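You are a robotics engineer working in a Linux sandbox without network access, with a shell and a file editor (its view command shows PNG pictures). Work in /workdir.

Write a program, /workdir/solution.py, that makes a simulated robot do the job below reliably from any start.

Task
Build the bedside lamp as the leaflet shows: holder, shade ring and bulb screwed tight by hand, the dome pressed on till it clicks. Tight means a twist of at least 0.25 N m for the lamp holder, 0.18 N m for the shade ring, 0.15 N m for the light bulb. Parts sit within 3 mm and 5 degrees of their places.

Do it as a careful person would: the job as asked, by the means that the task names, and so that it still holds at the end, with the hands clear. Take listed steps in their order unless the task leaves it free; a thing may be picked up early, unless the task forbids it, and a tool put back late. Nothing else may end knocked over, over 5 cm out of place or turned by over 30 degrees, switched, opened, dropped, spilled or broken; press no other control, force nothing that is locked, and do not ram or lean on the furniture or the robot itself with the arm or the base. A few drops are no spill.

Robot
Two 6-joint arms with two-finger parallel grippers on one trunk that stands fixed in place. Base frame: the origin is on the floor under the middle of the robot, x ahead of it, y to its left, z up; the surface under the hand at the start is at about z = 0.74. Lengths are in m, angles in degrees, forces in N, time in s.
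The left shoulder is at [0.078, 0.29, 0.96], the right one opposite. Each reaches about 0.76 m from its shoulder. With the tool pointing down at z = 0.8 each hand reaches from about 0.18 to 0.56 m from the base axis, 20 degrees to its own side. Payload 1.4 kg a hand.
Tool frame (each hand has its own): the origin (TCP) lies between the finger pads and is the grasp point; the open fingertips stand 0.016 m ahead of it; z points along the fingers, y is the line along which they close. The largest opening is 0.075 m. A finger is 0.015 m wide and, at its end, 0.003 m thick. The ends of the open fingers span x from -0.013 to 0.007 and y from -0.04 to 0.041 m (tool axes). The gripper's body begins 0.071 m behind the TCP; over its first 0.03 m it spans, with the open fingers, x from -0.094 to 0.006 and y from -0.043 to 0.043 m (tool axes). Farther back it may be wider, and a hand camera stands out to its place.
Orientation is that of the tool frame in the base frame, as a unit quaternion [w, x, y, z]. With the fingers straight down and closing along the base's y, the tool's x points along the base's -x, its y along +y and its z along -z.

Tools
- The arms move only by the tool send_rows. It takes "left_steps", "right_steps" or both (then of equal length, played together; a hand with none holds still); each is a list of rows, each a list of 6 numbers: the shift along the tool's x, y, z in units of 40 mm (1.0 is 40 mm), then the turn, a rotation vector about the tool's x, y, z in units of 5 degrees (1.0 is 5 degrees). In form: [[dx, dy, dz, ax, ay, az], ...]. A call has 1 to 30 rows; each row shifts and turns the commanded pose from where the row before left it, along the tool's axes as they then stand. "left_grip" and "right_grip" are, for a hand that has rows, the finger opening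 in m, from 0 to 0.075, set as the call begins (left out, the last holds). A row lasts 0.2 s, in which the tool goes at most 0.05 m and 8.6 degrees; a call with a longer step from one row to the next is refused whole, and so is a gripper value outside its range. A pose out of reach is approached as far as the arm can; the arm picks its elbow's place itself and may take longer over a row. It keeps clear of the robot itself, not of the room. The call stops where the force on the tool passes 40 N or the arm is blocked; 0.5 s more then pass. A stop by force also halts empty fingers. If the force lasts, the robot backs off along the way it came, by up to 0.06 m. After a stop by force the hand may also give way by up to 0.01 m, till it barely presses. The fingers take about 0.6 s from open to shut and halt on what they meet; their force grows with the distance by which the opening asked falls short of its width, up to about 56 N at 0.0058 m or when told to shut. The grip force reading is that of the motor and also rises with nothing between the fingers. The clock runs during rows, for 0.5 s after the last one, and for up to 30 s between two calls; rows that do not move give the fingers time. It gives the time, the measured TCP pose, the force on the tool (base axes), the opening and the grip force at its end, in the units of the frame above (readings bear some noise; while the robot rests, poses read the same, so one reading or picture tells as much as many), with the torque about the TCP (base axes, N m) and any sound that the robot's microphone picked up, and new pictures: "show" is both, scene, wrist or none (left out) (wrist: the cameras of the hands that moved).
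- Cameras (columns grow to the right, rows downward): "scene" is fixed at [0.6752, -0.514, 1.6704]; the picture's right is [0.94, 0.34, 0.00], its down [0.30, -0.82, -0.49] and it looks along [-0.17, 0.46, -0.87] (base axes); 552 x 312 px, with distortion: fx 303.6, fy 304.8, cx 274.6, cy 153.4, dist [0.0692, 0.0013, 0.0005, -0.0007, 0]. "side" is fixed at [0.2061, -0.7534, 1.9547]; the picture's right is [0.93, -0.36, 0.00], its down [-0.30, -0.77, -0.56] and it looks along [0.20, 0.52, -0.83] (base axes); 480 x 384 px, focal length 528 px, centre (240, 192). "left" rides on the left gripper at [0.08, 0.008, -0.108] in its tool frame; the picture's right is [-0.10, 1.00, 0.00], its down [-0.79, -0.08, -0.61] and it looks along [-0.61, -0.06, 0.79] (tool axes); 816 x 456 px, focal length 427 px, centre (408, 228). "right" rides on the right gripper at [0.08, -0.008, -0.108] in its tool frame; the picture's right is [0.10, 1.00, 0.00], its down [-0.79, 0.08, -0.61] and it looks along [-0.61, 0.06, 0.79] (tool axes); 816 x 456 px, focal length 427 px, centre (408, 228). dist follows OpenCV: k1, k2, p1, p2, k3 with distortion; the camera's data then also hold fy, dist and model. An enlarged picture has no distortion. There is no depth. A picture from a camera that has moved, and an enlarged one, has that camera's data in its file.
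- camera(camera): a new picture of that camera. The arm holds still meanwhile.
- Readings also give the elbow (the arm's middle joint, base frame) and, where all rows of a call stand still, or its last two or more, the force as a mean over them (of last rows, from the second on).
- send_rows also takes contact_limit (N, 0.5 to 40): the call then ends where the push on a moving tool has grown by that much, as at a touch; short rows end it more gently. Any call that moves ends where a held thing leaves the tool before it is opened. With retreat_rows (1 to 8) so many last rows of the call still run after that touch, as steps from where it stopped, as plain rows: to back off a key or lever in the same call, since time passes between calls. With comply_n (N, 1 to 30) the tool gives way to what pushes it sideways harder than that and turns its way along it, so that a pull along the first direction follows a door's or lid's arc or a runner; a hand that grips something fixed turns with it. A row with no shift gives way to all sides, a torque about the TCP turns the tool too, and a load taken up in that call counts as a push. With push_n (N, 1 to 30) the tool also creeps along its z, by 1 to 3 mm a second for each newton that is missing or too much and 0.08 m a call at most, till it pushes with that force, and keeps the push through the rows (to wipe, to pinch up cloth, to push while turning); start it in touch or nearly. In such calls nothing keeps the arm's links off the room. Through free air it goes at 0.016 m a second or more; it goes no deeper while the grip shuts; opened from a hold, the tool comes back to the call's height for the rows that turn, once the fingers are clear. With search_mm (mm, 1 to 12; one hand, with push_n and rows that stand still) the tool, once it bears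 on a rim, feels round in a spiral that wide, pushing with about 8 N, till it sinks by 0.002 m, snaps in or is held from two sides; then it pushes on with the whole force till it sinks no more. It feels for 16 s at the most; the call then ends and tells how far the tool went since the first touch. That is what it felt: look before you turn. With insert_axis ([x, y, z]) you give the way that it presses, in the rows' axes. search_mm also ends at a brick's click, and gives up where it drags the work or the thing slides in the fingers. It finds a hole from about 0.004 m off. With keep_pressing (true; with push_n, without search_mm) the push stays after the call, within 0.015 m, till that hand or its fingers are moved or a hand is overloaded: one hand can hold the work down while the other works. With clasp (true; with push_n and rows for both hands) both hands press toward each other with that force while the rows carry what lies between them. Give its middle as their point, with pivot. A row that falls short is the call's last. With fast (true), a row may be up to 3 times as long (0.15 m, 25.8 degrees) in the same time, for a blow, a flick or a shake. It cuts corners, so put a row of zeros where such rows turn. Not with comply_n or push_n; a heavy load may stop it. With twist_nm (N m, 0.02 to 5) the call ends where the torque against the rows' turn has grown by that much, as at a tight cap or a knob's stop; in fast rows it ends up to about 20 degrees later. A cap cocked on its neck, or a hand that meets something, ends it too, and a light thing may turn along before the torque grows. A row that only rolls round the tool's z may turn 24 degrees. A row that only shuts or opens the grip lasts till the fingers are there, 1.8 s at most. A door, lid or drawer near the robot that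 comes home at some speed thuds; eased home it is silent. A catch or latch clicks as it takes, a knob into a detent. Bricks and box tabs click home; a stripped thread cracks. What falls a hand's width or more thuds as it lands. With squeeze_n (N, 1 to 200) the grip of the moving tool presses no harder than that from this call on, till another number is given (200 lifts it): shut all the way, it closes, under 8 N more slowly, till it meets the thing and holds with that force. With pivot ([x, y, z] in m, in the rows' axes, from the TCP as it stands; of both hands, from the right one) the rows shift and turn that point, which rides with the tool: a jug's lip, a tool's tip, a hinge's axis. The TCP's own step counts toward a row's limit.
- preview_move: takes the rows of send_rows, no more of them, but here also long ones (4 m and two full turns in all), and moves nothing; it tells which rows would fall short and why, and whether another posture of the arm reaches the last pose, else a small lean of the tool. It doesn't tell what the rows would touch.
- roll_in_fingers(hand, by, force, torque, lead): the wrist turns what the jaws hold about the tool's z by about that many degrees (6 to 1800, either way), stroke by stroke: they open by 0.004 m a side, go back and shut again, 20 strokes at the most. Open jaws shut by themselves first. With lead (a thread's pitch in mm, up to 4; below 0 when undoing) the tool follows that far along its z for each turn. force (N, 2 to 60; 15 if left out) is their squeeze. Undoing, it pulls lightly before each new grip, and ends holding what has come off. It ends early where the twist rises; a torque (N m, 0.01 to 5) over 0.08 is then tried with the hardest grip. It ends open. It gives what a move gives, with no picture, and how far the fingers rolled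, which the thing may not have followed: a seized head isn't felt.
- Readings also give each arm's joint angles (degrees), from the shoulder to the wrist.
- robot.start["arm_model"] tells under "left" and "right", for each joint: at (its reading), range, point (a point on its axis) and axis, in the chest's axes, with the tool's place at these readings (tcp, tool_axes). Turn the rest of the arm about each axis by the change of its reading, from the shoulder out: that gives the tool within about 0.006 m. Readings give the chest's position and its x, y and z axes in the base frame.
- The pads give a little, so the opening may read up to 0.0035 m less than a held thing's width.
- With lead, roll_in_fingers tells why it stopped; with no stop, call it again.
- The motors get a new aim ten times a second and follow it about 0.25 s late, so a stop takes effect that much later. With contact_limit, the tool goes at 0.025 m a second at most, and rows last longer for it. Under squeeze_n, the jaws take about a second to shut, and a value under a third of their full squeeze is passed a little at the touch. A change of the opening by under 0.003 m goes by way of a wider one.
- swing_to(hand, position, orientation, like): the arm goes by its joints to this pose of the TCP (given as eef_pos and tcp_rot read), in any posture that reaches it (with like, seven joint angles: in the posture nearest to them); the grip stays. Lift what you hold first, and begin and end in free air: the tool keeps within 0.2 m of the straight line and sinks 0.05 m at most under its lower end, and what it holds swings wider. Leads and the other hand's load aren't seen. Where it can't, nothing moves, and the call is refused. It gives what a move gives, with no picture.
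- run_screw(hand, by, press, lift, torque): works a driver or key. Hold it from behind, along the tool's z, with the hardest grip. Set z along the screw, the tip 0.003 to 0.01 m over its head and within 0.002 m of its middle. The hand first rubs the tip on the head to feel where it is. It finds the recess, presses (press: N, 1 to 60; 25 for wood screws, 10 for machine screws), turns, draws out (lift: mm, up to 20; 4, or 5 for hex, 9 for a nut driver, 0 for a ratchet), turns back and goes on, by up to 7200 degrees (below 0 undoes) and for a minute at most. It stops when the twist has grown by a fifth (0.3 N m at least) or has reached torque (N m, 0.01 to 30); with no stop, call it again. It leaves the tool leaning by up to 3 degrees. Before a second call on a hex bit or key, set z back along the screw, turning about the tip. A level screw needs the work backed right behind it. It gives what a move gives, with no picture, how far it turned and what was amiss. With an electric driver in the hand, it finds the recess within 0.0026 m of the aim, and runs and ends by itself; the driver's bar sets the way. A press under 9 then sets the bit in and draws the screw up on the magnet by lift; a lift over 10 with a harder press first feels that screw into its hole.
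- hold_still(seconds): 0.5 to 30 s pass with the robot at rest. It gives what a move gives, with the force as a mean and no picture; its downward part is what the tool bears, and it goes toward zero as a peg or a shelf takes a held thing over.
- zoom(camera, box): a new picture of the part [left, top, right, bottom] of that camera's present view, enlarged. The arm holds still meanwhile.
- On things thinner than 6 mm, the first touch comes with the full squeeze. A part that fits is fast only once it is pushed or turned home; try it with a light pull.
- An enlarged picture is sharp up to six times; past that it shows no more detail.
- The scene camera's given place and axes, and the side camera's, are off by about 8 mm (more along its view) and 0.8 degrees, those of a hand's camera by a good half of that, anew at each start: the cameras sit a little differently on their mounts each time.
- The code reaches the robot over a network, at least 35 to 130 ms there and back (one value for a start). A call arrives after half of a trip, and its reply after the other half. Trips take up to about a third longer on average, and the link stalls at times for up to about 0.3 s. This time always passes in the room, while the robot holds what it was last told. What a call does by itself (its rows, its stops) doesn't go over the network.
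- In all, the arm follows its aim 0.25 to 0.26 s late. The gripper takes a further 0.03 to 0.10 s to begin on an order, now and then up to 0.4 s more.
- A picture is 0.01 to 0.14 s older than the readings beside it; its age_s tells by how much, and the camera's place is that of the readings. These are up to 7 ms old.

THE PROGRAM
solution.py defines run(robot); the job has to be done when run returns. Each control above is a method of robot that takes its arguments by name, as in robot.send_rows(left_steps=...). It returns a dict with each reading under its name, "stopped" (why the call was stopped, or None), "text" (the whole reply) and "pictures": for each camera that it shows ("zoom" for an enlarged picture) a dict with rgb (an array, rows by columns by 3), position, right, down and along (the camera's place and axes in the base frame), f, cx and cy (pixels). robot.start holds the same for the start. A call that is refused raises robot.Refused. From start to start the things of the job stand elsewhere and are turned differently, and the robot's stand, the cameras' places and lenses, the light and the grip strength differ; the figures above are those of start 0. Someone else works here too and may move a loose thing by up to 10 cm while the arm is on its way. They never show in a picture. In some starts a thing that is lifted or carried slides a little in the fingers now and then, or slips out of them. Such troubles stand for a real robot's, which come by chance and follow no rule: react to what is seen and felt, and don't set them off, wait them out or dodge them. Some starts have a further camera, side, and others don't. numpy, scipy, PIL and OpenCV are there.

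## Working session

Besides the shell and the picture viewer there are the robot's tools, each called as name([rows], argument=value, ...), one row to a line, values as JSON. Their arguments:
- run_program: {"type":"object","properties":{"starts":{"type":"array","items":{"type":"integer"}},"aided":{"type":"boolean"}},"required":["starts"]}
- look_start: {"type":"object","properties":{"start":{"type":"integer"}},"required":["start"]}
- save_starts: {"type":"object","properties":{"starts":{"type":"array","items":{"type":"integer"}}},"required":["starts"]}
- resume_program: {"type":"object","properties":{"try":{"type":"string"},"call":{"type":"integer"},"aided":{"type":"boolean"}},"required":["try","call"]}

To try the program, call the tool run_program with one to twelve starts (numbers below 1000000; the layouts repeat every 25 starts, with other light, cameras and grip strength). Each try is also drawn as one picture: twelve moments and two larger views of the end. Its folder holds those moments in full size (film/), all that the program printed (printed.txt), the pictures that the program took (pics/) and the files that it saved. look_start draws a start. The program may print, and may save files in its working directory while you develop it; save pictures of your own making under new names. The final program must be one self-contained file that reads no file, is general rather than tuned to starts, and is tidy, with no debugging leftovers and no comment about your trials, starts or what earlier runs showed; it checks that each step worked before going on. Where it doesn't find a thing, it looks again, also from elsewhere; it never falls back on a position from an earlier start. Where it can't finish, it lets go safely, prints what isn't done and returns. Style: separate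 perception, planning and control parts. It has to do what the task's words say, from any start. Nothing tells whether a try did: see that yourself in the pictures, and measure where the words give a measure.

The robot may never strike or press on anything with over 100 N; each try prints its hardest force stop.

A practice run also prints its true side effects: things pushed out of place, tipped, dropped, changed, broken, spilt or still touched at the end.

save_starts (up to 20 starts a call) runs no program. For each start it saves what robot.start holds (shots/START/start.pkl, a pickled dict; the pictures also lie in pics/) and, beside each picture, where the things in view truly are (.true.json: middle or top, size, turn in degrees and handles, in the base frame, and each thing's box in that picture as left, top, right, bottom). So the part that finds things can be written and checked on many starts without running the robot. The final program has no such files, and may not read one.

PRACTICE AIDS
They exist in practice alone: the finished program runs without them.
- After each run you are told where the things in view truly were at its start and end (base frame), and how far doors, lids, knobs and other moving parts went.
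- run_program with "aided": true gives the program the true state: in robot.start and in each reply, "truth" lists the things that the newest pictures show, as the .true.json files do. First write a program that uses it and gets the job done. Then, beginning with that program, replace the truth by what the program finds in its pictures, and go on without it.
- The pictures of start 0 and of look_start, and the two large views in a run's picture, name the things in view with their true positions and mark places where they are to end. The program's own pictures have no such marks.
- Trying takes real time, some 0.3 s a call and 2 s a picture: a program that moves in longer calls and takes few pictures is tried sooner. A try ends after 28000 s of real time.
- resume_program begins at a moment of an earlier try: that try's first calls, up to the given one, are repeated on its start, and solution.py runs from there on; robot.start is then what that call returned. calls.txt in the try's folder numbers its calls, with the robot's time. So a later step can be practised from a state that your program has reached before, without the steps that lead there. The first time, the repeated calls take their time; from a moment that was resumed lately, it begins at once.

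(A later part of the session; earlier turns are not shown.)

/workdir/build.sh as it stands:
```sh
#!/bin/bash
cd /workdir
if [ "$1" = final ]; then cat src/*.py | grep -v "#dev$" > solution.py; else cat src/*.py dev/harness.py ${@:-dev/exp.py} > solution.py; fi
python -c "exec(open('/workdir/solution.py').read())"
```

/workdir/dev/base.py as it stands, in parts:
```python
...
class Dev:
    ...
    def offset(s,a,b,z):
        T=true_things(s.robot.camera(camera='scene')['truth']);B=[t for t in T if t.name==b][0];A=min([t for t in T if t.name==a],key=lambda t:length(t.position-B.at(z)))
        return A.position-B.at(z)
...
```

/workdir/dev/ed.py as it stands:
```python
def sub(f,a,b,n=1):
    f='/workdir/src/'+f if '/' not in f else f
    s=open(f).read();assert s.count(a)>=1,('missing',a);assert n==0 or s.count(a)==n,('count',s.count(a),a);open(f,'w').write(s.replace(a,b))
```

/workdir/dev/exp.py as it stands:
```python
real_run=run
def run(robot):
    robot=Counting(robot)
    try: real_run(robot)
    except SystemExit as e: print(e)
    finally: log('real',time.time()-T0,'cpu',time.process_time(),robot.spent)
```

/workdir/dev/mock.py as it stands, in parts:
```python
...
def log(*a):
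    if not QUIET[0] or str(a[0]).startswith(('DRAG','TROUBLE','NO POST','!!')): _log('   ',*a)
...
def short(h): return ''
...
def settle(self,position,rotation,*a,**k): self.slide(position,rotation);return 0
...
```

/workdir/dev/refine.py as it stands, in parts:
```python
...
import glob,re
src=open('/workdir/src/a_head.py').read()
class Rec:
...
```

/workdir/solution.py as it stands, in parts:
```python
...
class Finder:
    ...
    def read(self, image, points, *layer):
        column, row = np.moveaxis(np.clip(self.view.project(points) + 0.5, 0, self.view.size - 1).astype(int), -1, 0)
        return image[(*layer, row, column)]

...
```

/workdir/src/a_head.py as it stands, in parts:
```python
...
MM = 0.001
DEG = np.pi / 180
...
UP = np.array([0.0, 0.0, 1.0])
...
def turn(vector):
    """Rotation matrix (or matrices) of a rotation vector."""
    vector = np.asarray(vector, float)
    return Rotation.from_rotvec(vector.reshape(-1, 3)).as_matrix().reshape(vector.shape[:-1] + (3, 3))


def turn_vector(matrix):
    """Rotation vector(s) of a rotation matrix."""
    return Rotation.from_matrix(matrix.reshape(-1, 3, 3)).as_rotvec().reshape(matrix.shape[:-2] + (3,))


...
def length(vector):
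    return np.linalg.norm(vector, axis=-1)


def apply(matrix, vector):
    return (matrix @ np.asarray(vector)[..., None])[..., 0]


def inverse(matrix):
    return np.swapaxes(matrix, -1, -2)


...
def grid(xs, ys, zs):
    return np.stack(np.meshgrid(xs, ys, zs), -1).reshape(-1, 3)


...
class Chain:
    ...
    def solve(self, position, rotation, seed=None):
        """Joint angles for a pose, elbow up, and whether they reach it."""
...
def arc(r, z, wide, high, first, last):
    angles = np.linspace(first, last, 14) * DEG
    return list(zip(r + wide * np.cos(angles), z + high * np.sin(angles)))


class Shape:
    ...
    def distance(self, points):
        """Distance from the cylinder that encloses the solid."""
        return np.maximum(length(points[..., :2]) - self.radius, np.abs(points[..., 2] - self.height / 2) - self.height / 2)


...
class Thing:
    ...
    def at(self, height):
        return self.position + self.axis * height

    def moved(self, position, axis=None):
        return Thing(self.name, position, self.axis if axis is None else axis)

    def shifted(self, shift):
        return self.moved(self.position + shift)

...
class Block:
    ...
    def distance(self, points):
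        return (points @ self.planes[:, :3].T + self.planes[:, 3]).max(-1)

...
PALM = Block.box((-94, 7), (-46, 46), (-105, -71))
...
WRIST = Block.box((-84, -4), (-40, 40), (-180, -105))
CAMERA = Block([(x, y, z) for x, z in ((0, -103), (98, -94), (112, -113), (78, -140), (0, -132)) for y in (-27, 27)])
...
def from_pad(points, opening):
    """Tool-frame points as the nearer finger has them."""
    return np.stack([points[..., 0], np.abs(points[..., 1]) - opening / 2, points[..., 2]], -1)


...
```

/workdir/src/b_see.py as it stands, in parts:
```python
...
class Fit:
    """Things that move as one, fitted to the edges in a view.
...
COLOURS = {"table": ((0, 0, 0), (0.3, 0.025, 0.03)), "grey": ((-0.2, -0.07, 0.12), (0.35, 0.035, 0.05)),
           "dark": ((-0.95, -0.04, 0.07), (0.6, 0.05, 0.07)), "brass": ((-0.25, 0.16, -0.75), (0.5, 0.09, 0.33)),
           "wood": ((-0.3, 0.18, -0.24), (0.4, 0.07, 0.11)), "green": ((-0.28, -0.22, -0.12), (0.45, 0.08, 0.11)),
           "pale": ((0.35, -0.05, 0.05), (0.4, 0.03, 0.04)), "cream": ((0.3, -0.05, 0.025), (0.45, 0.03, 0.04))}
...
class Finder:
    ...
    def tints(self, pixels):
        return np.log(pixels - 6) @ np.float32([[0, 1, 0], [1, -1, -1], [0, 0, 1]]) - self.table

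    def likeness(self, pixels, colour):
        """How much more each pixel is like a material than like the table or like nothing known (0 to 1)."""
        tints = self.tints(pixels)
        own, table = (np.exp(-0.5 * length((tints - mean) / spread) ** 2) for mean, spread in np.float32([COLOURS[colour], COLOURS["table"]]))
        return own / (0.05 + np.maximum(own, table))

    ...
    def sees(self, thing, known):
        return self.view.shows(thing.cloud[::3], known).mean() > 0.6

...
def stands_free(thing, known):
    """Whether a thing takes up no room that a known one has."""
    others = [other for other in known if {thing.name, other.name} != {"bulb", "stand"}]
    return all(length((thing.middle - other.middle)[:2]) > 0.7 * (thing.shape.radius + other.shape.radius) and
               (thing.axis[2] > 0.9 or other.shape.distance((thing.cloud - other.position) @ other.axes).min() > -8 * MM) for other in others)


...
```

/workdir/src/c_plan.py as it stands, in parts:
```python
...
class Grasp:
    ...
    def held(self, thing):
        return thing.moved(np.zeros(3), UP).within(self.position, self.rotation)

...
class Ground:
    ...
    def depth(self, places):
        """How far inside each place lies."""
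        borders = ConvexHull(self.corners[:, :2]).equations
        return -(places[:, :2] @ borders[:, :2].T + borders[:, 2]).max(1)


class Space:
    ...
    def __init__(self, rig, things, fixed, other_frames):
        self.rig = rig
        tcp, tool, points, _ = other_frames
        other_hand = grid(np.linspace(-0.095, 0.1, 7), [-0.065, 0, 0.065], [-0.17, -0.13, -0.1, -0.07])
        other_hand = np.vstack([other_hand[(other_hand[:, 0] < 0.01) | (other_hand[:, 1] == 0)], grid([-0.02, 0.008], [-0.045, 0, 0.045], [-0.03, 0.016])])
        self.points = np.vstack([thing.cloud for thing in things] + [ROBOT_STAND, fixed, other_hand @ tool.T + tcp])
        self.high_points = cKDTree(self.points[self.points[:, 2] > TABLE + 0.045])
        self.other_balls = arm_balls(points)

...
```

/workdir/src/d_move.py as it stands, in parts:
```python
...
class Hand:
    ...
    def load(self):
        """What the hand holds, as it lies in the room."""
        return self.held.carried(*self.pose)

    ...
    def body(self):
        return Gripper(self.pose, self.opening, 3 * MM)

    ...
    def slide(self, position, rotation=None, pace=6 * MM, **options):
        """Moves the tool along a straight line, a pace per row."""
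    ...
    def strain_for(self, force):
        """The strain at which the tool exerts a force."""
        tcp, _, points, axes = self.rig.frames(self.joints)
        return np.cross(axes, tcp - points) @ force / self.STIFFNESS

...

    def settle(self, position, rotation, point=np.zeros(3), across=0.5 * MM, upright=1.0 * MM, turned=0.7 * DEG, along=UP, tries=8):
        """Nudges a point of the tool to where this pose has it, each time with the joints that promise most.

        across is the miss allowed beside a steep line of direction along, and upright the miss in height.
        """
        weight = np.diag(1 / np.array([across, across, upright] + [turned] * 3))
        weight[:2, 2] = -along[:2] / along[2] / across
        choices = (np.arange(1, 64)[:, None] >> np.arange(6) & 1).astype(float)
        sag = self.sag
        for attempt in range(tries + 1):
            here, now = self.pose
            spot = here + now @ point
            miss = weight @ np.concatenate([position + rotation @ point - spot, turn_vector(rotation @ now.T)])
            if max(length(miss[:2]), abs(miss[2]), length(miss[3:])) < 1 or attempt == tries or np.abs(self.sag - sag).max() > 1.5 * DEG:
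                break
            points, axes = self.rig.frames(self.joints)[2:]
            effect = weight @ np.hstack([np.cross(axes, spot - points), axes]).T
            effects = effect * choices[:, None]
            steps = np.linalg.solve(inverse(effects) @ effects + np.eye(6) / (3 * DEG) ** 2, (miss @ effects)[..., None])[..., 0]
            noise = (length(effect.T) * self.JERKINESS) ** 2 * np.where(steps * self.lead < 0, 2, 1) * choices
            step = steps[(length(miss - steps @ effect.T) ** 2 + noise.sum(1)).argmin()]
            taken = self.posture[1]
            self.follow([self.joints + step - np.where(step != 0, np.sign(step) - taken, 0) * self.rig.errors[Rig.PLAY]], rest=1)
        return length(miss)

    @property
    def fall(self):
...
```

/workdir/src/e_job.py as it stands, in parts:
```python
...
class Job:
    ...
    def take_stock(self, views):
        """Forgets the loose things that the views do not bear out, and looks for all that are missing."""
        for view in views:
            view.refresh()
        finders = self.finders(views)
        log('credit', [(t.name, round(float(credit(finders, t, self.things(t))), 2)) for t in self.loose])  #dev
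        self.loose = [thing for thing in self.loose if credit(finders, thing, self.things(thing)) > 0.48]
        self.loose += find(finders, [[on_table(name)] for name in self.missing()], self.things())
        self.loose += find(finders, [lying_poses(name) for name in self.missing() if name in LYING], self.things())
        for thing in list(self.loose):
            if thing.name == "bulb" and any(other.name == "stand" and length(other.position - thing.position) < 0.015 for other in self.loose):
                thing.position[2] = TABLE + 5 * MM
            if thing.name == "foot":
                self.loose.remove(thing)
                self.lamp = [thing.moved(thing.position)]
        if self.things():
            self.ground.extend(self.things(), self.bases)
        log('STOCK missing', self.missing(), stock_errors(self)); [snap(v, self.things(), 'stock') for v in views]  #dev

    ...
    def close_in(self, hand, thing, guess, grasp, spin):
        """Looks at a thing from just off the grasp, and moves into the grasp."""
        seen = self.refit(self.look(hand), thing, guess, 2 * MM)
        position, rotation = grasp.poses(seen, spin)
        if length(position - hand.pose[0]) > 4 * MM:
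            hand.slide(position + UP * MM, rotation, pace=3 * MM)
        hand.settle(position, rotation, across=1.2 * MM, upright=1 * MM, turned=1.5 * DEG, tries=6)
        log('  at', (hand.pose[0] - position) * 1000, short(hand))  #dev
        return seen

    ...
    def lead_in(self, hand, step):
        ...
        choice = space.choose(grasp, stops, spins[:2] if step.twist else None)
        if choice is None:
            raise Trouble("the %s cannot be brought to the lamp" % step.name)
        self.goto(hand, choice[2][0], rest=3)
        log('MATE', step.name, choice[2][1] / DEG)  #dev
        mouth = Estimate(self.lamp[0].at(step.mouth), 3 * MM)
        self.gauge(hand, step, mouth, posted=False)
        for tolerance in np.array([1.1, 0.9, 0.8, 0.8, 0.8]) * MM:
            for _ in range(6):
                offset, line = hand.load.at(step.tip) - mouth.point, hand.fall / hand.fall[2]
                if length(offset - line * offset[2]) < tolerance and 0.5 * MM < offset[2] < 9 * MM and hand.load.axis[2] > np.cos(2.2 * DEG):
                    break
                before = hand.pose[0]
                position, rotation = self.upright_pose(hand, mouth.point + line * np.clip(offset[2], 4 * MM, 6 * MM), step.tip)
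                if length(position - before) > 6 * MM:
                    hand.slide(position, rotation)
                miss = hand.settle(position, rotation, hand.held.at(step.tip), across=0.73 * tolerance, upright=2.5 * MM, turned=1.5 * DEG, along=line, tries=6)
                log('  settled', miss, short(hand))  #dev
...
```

```bash
sleep 120; cat /tmp/m1.txt /tmp/m2.txt | grep -v DRAG | cut -c1-260
```

```text
start 17 []
    cov: R44 w28/10 col: L30 w33/10 sle: L30 w33/10 bea: R46 w33/10 col: L30 w33/10 spa: L30 w33/10 hol: L30 w33/9 l150 l162 l66 sha: R41 w39/10 rin: R30 w39/10 r90 l162 l66 bul: R40 w33/10 r96 l150 l66 dom: R50 w24/10 | R [44.6 51.8] cpu 43 rows 3622
start 12 []
    cov: R44 w28/10 col: R30 w33/10 sle: L30 w33/10 bea: R30 w33/10 col: L30 w33/10 spa: L30 w33/10 hol: R30 w33/9 r162 r174 r66 sha: R29 w39/10 rin: R30 w39/8 r150 r216 r66 bul: R30 w33/9 r126 r156 r66 dom: R40 w24/10 | R [51.5 43.3] cpu 44 rows 3433
start 0 []
    cov: R44 w29/10 col: L30 w33/10 sle: L30 w33/10 bea: L30 w33/10 col: L30 w33/10 spa: L30 w33/10 hol: L30 w33/10 l126 r174 r66 sha: R29 w40/10 rin: R40 w40/9 r144 r216 r66 bul: R30 w34/9 r126 r156 r66 dom: R40 w29/10 | R [49.6 44.1] cpu 49 rows 3417
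start 1 []
    cov: R44 w28/10 col: L40 w32/10 sle: R30 L30 w33/10 bea: R30 w33/10 col: L30 w33/10 spa: L30 w33/10 hol: R30 w28/7 r162 r174 r66 sha: R29 w24/10 rin: R30 w39/8 r150 r174 r66 bul: R30 w33/9 r126 r150 r66 dom: R40 w24/10 | R [50. 45.] cpu 47 rows 3787
start 2 []
    cov: R44 w28/10 col: L30 w33/9 sle: L30 w28/9 bea: L30 w33/9 col: L30 w33/9 spa: R30 w33/9 hol: R30 w28/8 r162 r174 r66 sha: R29 w24/10 rin: L30 w45/7 l144 l174 l66 bul: R30 w33/8 r126 r150 r66 dom: R40 w28/10 | R [44.7 44.6] cpu 46 rows 3178
start 3 []
    cov: L44 w28/10 col: L30 w33/10 sle: R30 w28/10 bea: L30 w33/10 col: R30 w33/10 spa: L30 w33/10 hol: R30 w28/7 r156 r174 r66 sha: R29 w39/10 rin: R30 w39/8 r144 r174 r66 bul: R30 w33/9 r126 r150 r66 dom: R40 w28/10 | R [51.6 44.8] cpu 46 rows 3522
start 4 []
    cov: L44 w28/10 col: R30 w34/10 sle: L30 w33/10 bea: L30 w33/10 col: L40 w33/10 spa: R30 w34/10 hol: R30 w30/9 r108 l168 l66 sha: R29 w26/10 rin: R30 w41/10 r84 l180 l66 bul: R40 w34/10 r96 l150 l66 dom: R40 w25/10 | R [44.7 51.3] cpu 43 rows 3698
start 5 []
    cov: R44 w28/10 col: L40 w32/10 sle: L30 w32/10 bea: R40 w33/10 col: L49 w32/10 spa: L30 w32/10 hol: R30 w28/8 r150 r162 r66 sha: R29 w38/10 rin: R30 w33/8 r138 r174 r66 bul: R30 w33/9 r114 r150 r66 dom: R40 w24/10 | R [54.1 44.9] cpu 44 rows 3136
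start 6 []
    cov: L44 w27/10 col: L30 w33/10 sle: L30 w33/10 bea: R30 w33/10 col: L30 w33/10 spa: R30 w33/10 hol: L30 w32/9 l162 l174 l66 sha: R29 w39/9 rin: L40 w44/7 l150 l174 l66 bul: L40 w44/8 l138 l156 l66 dom: R40 w24/10 | R [44.  51.6] cpu 47 rows 3756
start 7 []
    cov: L44 w29/10 col: L30 w34/10 sle: L30 w29/10 bea: L30 w34/10 col: L30 w34/10 spa: R30 w33/10 hol: L30 w34/9 l162 l174 l66 sha: R29 w24/10 rin: R30 w33/9 r102 l174 l66 bul: L30 w34/9 l126 l150 l66 dom: R40 w28/10 | R [44.6 51.1] cpu 46 rows 3665
start 8 []
    cov: L44 w29/9 col: R30 w32/10 sle: R30 w33/10 bea: L30 w34/9 col: L40 w34/9 spa: L30 w34/9 hol: R30 w27/8 r162 r174 r66 sha: R29 w38/10 rin: R30 w39/7 r144 r174 r66 bul: R30 w33/9 r126 r150 r66 dom: R40 w27/10 | R [48.3 45. ] cpu 65 rows 3437
start 9 []
    cov: L50 w28/10 col: R30 w32/10 sle: L46 w33/10 bea: R40 w32/10 col: R30 w32/10 spa: R30 w32/10 hol: R30 w32/8 r162 r180 r66 sha: R29 w38/10 rin: R30 w44/9 r150 r210 r66 bul: R30 w32/9 r126 r162 r66 dom: R40 w27/10 | R [63.1 43.2] cpu 42 rows 3376
start 10 []
    cov: R44 w28/10 col: L30 w32/10 sle: L30 w33/10 bea: L46 w32/10 col: L30 w33/10 spa: L46 w32/10 hol: R30 w28/7 r162 r174 r66 sha: R29 w39/10 rin: R30 w40/8 r144 r216 r66 bul: R30 w34/9 r126 r156 r66 dom: R40 w29/10 | R [51.4 43.7] cpu 42 rows 3274
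start 11 []
    cov: L50 w34/10 col: L46 w34/10 sle: R30 L30 w34/10 bea: L30 w34/10 col: L30 w34/10 spa: R30 w32/10 hol: R30 w27/7 r162 r174 r66 sha: R41 w23/10 rin: R20 w44/9 r138 r216 r66 bul: R30 w32/8 r126 r150 r66 dom: R40 w23/10 | R [54.3 44.6] cpu 48 rows 3610
start 13 []
    cov: L44 w33/10 col: L30 w33/10 sle: L30 w33/10 bea: L30 w33/10 col: L40 w33/10 spa: L30 w33/10 hol: R30 w33/9 r132 r144 r66 sha: R29 w24/10 rin: R30 w39/10 r120 r144 r66 bul: R30 w33/10 r90 r132 r66 dom: R40 w24/10 | R [51.9 49.6] cpu 43 rows 3448
start 14 []
    cov: L44 w29/10 col: L30 w34/10 sle: L30 w34/10 bea: R30 w33/10 col: L30 w34/10 spa: L30 w34/10 hol: L30 w34/10 l150 l162 l66 sha: R29 w24/10 rin: R30 w39/8 r132 l162 l66 bul: R30 w33/9 r108 l150 l66 dom: R40 w28/10 | R [44.7 48.3] cpu 43 rows 3299
start 15 []
    cov: L44 w28/10 col: L30 w33/10 sle: L30 w33/10 bea: L30 w33/10 col: L30 w33/10 spa: R30 w32/10 hol: L30 w33/6 l180 l192 l66 sha: L29 w39/10 rin: R40 w38/10 r84 l192 l66 bul: L30 w39/7 l144 l168 l66 dom: R50 w23/10 | R [40.4 55.8] cpu 41 rows 3261
start 16 []
    cov: L44 w27/10 col: L30 w32/10 sle: R30 w32/10 bea: L30 w32/10 col: R30 w32/10 spa: L30 w32/10 hol: L30 w32/9 l168 l180 l66 sha: R29 w38/9 rin: R40 w38/10 r96 l216 l66 bul: R40 w38/10 r78 l162 l66 dom: R40 w23/10 | R [41.1 54.2] cpu 45 rows 3658
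start 18 []
    cov: R44 w28/9 col: L30 w33/10 sle: L30 w33/10 bea: L52 w33/10 col: R30 w33/9 spa: L30 w33/10 hol: R30 w28/9 r108 l192 l66 sha: R29 w24/10 rin: R30 w39/10 r90 l204 l66 bul: R40 w33/9 r102 l174 l66 dom: R40 w28/9 | R [38.6 52. ] cpu 44 rows 3434
start 19 []
    cov: R44 w28/10 col: R30 w33/10 sle: R30 w28/10 bea: R30 w33/10 col: L40 w32/10 spa: L40 w32/10 hol: R30 w28/8 r162 r174 r66 sha: R29 w24/10 rin: R30 w33/8 r138 r174 r66 bul: R30 w33/9 r126 r150 r66 dom: R40 w24/10 | R [57.9 45.1] cpu 46 rows 3601
start 20 []
    cov: R44 w29/10 col: L30 w33/8 sle: L30 w28/9 bea: L30 w33/8 col: L30 w33/8 spa: R30 w34/10 hol: R30 w29/9 r192 r192 r66 sha: R29 w25/10 rin: R30 w34/7 r174 r204 r66 bul: R30 w34/7 r150 r186 r66 dom: R40 w25/10 | R [51.6 35.4] cpu 51 rows 3384
start 21 []
    cov: R44 w29/10 col: L30 w33/10 sle: L30 w33/10 bea: L30 w33/10 col: L30 w33/10 spa: L30 w33/10 hol: R30 w29/8 r174 r186 r66 sha: R29 w40/10 rin: R30 w40/7 r156 r216 r66 bul: R30 w34/9 r132 r162 r66 dom: R40 w25/10 | R [51.4 40.2] cpu 45 rows 3450
start 22 []
    cov: R44 w27/10 col: L30 w34/10 sle: L30 w34/10 bea: L30 w34/10 col: L46 w34/10 spa: R40 w32/10 hol: R30 w27/8 r156 r168 r66 sha: R29 w23/10 rin: L30 w39/10 l90 r174 r66 bul: R30 w32/9 r120 r150 r66 dom: R40 w27/10 | R [51.8 43.9] cpu 65 rows 3251
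start 23 []
    cov: L44 w27/10 col: L30 w32/10 sle: L30 w33/10 bea: L30 w32/10 col: L30 w33/10 spa: R30 w33/10 hol: L30 w32/9 l156 l168 l66 sha: R29 w24/10 rin: R30 w39/10 r102 l168 l66 bul: R40 w33/10 r102 l156 l66 dom: R40 w24/10 | R [44.8 51.1] cpu 43 rows 3510
start 24 []
    cov: L44 w28/10 col: L30 w33/10 sle: R30 w28/10 bea: L30 w33/10 col: R40 w33/10 spa: L30 w33/10 hol: R30 w33/8 r168 r180 r66 sha: R29 w39/10 rin: R30 w39/8 r156 r216 r66 bul: none R80 R58 w33/10 r138 r156 r66 dom: R40 w24/10 | R [52.  42.2] cpu 44 rows 362
```

```bash
cd /workdir; ./build.sh final && wc solution.py; python -m pyflakes solution.py 2>&1 | head; python - <<'EOF'
import ast,re
src=open('/workdir/solution.py').read();tree=ast.parse(src)
# unused locals / defs
names=[n.id for n in ast.walk(tree) if isinstance(n,ast.Name) and isinstance(n.ctx,ast.Load)]+[n.attr for n in ast.walk(tree) if isinstance(n,ast.Attribute) and isinstance(n.ctx,ast.Load)]
for n in ast.walk(tree):
    if isinstance(n,(ast.FunctionDef,ast.ClassDef)) and n.name not in names and not n.name.startswith('__'): print('unused def',n.name)
    if isinstance(n,ast.Attribute) and isinstance(n.ctx,ast.Store) and n.attr not in names: print('unused attr',n.attr,n.lineno)
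    if isinstance(n,ast.FunctionDef):
        loads={m.id for m in ast.walk(n) if isinstance(m,ast.Name) and isinstance(m.ctx,ast.Load)}
        for m in ast.walk(n):
            if isinstance(m,ast.Name) and isinstance(m.ctx,ast.Store) and m.id not in loads and m.id!='_': print('unused local',n.name,m.id)
        for a in n.args.args:
            if a.arg not in loads and a.arg!='self': print('unused arg',n.name,a.arg)
for n in tree.body:
    if isinstance(n,ast.Assign):
        for m in ast.walk(n.targets[0]):
            if isinstance(m,ast.Name) and m.id not in names: print('unused global',m.id)
print(max(len(l) for l in src.split('\n')),sum(len(l)>140 for l in src.split('\n')))
print([ (i+1,len(l)) for i,l in enumerate(src.split('\n')) if len(l)>150])
EOF
grep -n "log(\|snap(\|TT(\|short(" solution.py | grep -v "np.log"
```

```text
  2194  14293 117401 solution.py
python3.13: No module named pyflakes
unused local lead_in miss
163 26
[(256, 159), (450, 156), (855, 153), (1077, 155), (1098, 157), (1180, 153), (1541, 163), (2010, 160)]
```

```bash
cd /workdir; python - <<'EOF'
import glob
for f in sorted(glob.glob('src/*.py')):
    for i,l in enumerate(open(f).read().split('\n')):
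        if len(l)>140 and not l.endswith('#dev'): print(f[4],i+1,l)
EOF
```

```text
a 256     "bulb": Shape([(0, 0), (6, 0), (12.8, 6.2), (12.9, 20.5), (13.5, 21.5), (14.2, 27), (15.5, 32.2), (17.8, 38)] + arc(0, 53.7, 22.5, 22.5, -27, 90), "pale"),
a 257     "dome": Shape([(0, 0), (62.3, 0), (66, 7)] + arc(0, 7, 70, 52.2, 0, 80) + [(11.8, 60.1), (7.8, 62.1), (7.8, 75), (6.8, 76), (0, 76)], "pale"),
a 344           Block([(6, 0, -11), (6, 7.5, -11), (-28, 0, -11), (-28, 5, -11), (7, 0, -71), (7, 28, -71), (7, 26, -56), (-90, 0, -71), (-90, 10, -71)])]
b 60         links, reached = self.chain.solve((position - self.base) @ lean + self.chain.points[0], lean.T @ rotation, None if seed is None else seed + offsets)
b 245             fit = Fit(view, [load.moved(tcp + rotation @ (load.position - tcp) - UP * slip, rotation @ load.axis)], 2 * MM, others, 4 * DEG, pivot)
b 394         own, table = (np.exp(-0.5 * length((tints - mean) / spread) ** 2) for mean, spread in np.float32([COLOURS[colour], COLOURS["table"]]))
b 444                (thing.axis[2] > 0.9 or other.shape.distance((thing.cloud - other.position) @ other.axes).min() > -8 * MM) for other in others)
b 462             if thing.name in names and not any(other.name == thing.name and length(other.middle - thing.middle) < 3 * MM for _, other in rated):
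b 466             if merit > 0.55 and thing.name in names and stands_free(thing, known + found) and any(other.sees(thing, known + found) for other in finders):
c 143         other_hand = np.vstack([other_hand[(other_hand[:, 0] < 0.01) | (other_hand[:, 1] == 0)], grid([-0.02, 0.008], [-0.045, 0, 0.045], [-0.03, 0.016])])
c 164             near += [block.distance(base) - 0.055 for block in (PALM, WRIST, CAMERA)] + [block.distance(from_pad(base, opening)) - 0.055 for block in FINGER]
c 188             for up, inward, tip in ((0.05, 0, 0), (0.1, 0, 0), (0.05, 0.08, 0), (0.12, 0.1, 0), (0.1, 0.03, 20), (0.17, 0.05, 25), (0.25, 0.1, 40)):
c 246         eyes = target + distance[:, None] * apply(turn(np.multiply.outer(around, UP)) @ turn(np.multiply.outer(elevation + rise, [0, -1, 0])), [1, 0, 0])
c 301     return np.min([length((places - thing.middle)[:, :2]) - length((thing.cloud - thing.middle)[:, :2]).max() for thing in things], 0) - radius
c 306     places, radius = grid(np.arange(0.27, 0.72, 0.025), np.arange(-0.55, 0.56, 0.025), [0.0]), max(thing.shape.radius, thing.shape.height / 2)
c 323     free = (gaps > min(0.012, gaps[start] - 2 * MM)) & (ground.depth(places) > 0.05) & (places[:, 0] > 0.3) & (places[:, 0] < foot.position[0] + 0.06)
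d 150         effort = np.maximum(length(np.diff(position, axis=0)) / 0.03, length(turn_vector(inverse(rotation[:-1]) @ rotation[1:])) / (6.5 * DEG))
e 15     def __init__(self, number, name, mouth, rest, seat=None, pitches=(30, 40, 20, 46, 10, 0, 49, 52, 58), tip=0, lead_in=3, watch=12, squeeze=20, lead=0, twist=0):
e 89         boxes = [np.concatenate([corner * size, (corner + 0.385) * size]) for corner in grid([0, 0.3075, 0.615], [0, 0.3075, 0.615], [0])[:, :2]]
e 159             if thing.name == "bulb" and any(other.name == "stand" and length(other.position - thing.position) < 0.015 for other in self.loose):
e 361         """Sets the held part on a free spot of the table: upright if that can be done, or else lying so that it can be taken from its top."""
e 420             stopped = hand.slide(position + (place - start) * [1, 1, 0], rotation, pace=5 * MM, rest=1, strain=hand.sag + hand.strain_for(change))
e 455         lamp = Fit(view, [thing.moved(thing.position + shift) for thing in self.lamp], spread, self.loose + [part.thing], 0.6 * DEG, step.mouth)
e 499                 if length(offset - line * offset[2]) < tolerance and 0.5 * MM < offset[2] < 9 * MM and hand.load.axis[2] > np.cos(2.2 * DEG):
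e 505                 miss = hand.settle(position, rotation, hand.held.at(step.tip), across=0.73 * tolerance, upright=2.5 * MM, turned=1.5 * DEG, along=line, tries=6)
e 558         """Turns the held part clockwise through the spins, or till the twist has passed a goal twice running or the hand strays off the axis.
```

```bash
cd /workdir; cat > /tmp/e4.py <<'EOF'
exec(open('/workdir/dev/ed.py').read())
sub('a_head.py','(15.5, 32.2), (17.8, 38)] + arc(','(15.5, 32.2), (17.8, 38)] +\n                  arc(')
sub('a_head.py','arc(0, 7, 70, 52.2, 0, 80) + [(11.8','arc(0, 7, 70, 52.2, 0, 80) +\n                  [(11.8')
sub('a_head.py','(-28, 5, -11), (7, 0, -71)','(-28, 5, -11),\n                 (7, 0, -71)')
sub('b_see.py','''        links, reached = self.chain.solve((position - self.base) @ lean + self.chain.points[0], lean.T @ rotation, None if seed is None else seed + offsets)
''','''        target = (position - self.base) @ lean + self.chain.points[0]
        links, reached = self.chain.solve(target, lean.T @ rotation, None if seed is None else seed + offsets)
''')
sub('b_see.py','''            fit = Fit(view, [load.moved(tcp + rotation @ (load.position - tcp) - UP * slip, rotation @ load.axis)], 2 * MM, others, 4 * DEG, pivot)
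''','''            guess = load.moved(tcp + rotation @ (load.position - tcp) - UP * slip, rotation @ load.axis)
            fit = Fit(view, [guess], 2 * MM, others, 4 * DEG, pivot)
''')
sub('b_see.py','''        tints = self.tints(pixels)
        own, table = (np.exp(-0.5 * length((tints - mean) / spread) ** 2) for mean, spread in np.float32([COLOURS[colour], COLOURS["table"]]))
''','''        tints, materials = self.tints(pixels), np.float32([COLOURS[colour], COLOURS["table"]])
        own, table = (np.exp(-0.5 * length((tints - mean) / spread) ** 2) for mean, spread in materials)
''')
sub('b_see.py','.min() > -8 * MM) for other in others)','.min() > -8 * MM)\n               for other in others)')
sub('b_see.py','''            if thing.name in names and not any(other.name == thing.name and length(other.middle - thing.middle) < 3 * MM for _, other in rated):
''','''            repeated = any(other.name == thing.name and length(other.middle - thing.middle) < 3 * MM for _, other in rated)
            if thing.name in names and not repeated:
''')
sub('b_see.py','''            if merit > 0.55 and thing.name in names and stands_free(thing, known + found) and any(other.sees(thing, known + found) for other in finders):
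''','''            placed = known + found
            if merit > 0.55 and thing.name in names and stands_free(thing, placed) and any(other.sees(thing, placed) for other in finders):
''')
sub('c_plan.py','''        other_hand = grid(np.linspace(-0.095, 0.1, 7), [-0.065, 0, 0.065], [-0.17, -0.13, -0.1, -0.07])
        other_hand = np.vstack([other_hand[(other_hand[:, 0] < 0.01) | (other_hand[:, 1] == 0)], grid([-0.02, 0.008], [-0.045, 0, 0.045], [-0.03, 0.016])])
''','''        body = grid(np.linspace(-0.095, 0.1, 7), [-0.065, 0, 0.065], [-0.17, -0.13, -0.1, -0.07])
        fingers = grid([-0.02, 0.008], [-0.045, 0, 0.045], [-0.03, 0.016])
        other_hand = np.vstack([body[(body[:, 0] < 0.01) | (body[:, 1] == 0)], fingers])
''')
sub('c_plan.py','''for block in (PALM, WRIST, CAMERA)] + [block.distance(from_pad(base, opening))''','''for block in (PALM, WRIST, CAMERA)]
            near += [block.distance(from_pad(base, opening))''')
sub('c_plan.py','(0.12, 0.1, 0), (0.1, 0.03, 20)','(0.12, 0.1, 0),\n                                    (0.1, 0.03, 20)')
sub('c_plan.py','''        eyes = target + distance[:, None] * apply(turn(np.multiply.outer(around, UP)) @ turn(np.multiply.outer(elevation + rise, [0, -1, 0])), [1, 0, 0])
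''','''        rays = apply(turn(np.multiply.outer(around, UP)) @ turn(np.multiply.outer(elevation + rise, [0, -1, 0])), [1, 0, 0])
        eyes = target + distance[:, None] * rays
''')
sub('c_plan.py','''    return np.min([length((places - thing.middle)[:, :2]) - length((thing.cloud - thing.middle)[:, :2]).max() for thing in things], 0) - radius
''','''    gaps = [length((places - thing.middle)[:, :2]) - length((thing.cloud - thing.middle)[:, :2]).max() for thing in things]
    return np.min(gaps, 0) - radius
''')
sub('c_plan.py','''    places, radius = grid(np.arange(0.27, 0.72, 0.025), np.arange(-0.55, 0.56, 0.025), [0.0]), max(thing.shape.radius, thing.shape.height / 2)
''','''    places = grid(np.arange(0.27, 0.72, 0.025), np.arange(-0.55, 0.56, 0.025), [0.0])
    radius = max(thing.shape.radius, thing.shape.height / 2)
''')
sub('c_plan.py','''(ground.depth(places) > 0.05) & (places[:, 0] > 0.3)''','''(ground.depth(places) > 0.05)
    free &= (places[:, 0] > 0.3)''')
sub('d_move.py','''        effort = np.maximum(length(np.diff(position, axis=0)) / 0.03, length(turn_vector(inverse(rotation[:-1]) @ rotation[1:])) / (6.5 * DEG))
        effort = np.concatenate([[0], np.cumsum(effort)])
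''','''        shifts, turns = length(np.diff(position, axis=0)), length(turn_vector(inverse(rotation[:-1]) @ rotation[1:]))
        effort = np.concatenate([[0], np.cumsum(np.maximum(shifts / 0.03, turns / (6.5 * DEG)))])
''')
sub('e_job.py','49, 52, 58), tip=0, lead_in=3,','49, 52, 58),\n                 tip=0, lead_in=3,')
sub('e_job.py','''        boxes = [np.concatenate([corner * size, (corner + 0.385) * size]) for corner in grid([0, 0.3075, 0.615], [0, 0.3075, 0.615], [0])[:, :2]]
''','''        corners = grid([0, 0.3075, 0.615], [0, 0.3075, 0.615], [0])[:, :2]
        boxes = [np.concatenate([corner * size, (corner + 0.385) * size]) for corner in corners]
''')
sub('e_job.py','''        for thing in list(self.loose):
            if thing.name == "bulb" and any(other.name == "stand" and length(other.position - thing.position) < 0.015 for other in self.loose):
''','''        stands = [thing for thing in self.loose if thing.name == "stand"]
        for thing in list(self.loose):
            if thing.name == "bulb" and any(length(stand.position - thing.position) < 0.015 for stand in stands):
''')
sub('e_job.py','upright if that can be done, or else lying so that it can be taken from its top.','upright if it can, or else lying so that it can be taken from its top.')
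sub('e_job.py','''            stopped = hand.slide(position + (place - start) * [1, 1, 0], rotation, pace=5 * MM, rest=1, strain=hand.sag + hand.strain_for(change))
''','''            strain = hand.sag + hand.strain_for(change)
            stopped = hand.slide(position + (place - start) * [1, 1, 0], rotation, pace=5 * MM, rest=1, strain=strain)
''')
sub('e_job.py','[thing.moved(thing.position + shift) for thing in self.lamp], spread','[thing.shifted(shift) for thing in self.lamp], spread')
sub('e_job.py','''                if length(offset - line * offset[2]) < tolerance and 0.5 * MM < offset[2] < 9 * MM and hand.load.axis[2] > np.cos(2.2 * DEG):
''','''                upright = hand.load.axis[2] > np.cos(2.2 * DEG)
                if upright and length(offset - line * offset[2]) < tolerance and 0.5 * MM < offset[2] < 9 * MM:
''')
sub('e_job.py','''                miss = hand.settle(position, rotation, hand.held.at(step.tip), across=0.73 * tolerance, upright=2.5 * MM, turned=1.5 * DEG, along=line, tries=6)
                log('  settled', miss, short(hand))  #dev
''','''                hand.settle(position, rotation, 0.73 * tolerance, 2.5 * MM, hand.held.at(step.tip), line)
                log('  settled', short(hand))  #dev
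''')
sub('e_job.py','hand.settle(position, rotation, across=1.2 * MM, upright=1 * MM, turned=1.5 * DEG, tries=6)','hand.settle(position, rotation, across=1.2 * MM, upright=1 * MM)')
sub('d_move.py','point=np.zeros(3), across=0.5 * MM, upright=1.0 * MM, turned=0.7 * DEG, along=UP, tries=8):','across, upright, point=np.zeros(3), along=UP):')
sub('d_move.py','[across, across, upright] + [turned] * 3','[across, across, upright] + [1.5 * DEG] * 3')
sub('d_move.py','for attempt in range(tries + 1):\n            here, now','for _ in range(6):\n            here, now')
sub('d_move.py',' < 1 or attempt == tries or np.abs',' < 1 or np.abs')
sub('d_move.py','''rest=1)
        return length(miss)
''','''rest=1)
''')
sub('e_job.py','''"""Turns the held part clockwise through the spins, or till the twist has passed a goal twice running or the hand strays off the axis.

        Gives''','''"""Turns the held part clockwise through the spins; it ends early if the twist passes a goal twice running or the hand strays.

        Gives''')
EOF
python /tmp/e4.py; grep -n "settle(" src/*.py; ./build.sh final && awk 'length>140' solution.py | wc -l; OMP_NUM_THREADS=1 python dev/mock.py 17 | cut -c1-250;  OMP_NUM_THREADS=1 python dev/recal2.py 043_start17 | cut -c1-200; ./build.sh
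```

```text
src/d_move.py:186:    def settle(self, position, rotation, across, upright, point=np.zeros(3), along=UP):
src/e_job.py:303:        hand.settle(position, rotation, across=1.2 * MM, upright=1 * MM)
src/e_job.py:510:                hand.settle(position, rotation, 0.73 * tolerance, 2.5 * MM, hand.held.at(step.tip), line)
0
start 17 []
    DRAG left [472.  25. 740.] [442.  35. 740.] 3
    cov: R44 w28/10 col: L30 w33/10 sle: L30 w33/10 bea: R46 w33/10 col: L30 w33/10 spa: L30 w33/10 hol: L30 w33/9 l150 l162 l66 sha: R41 w39/10 rin: R30 w39/10 r90 l162 l66 bul: R40 w33/10 r96 l150 l66 dom: R50 w24/10 | R [44.6 51.8] cpu 41 rows 362
043_start17 pin 0.003 mean [-0.6  1.7] sd [1.7 1.9] 12 89 res 0.61 1.34 (array([25.8,  2.6, -9.5]), array([7. , 0.3, 0.6]), array([-3.3,  0.7, -1.2])) (array([-13.5,  -0.6,   0.9]), array([-3.7, -1.3,
```

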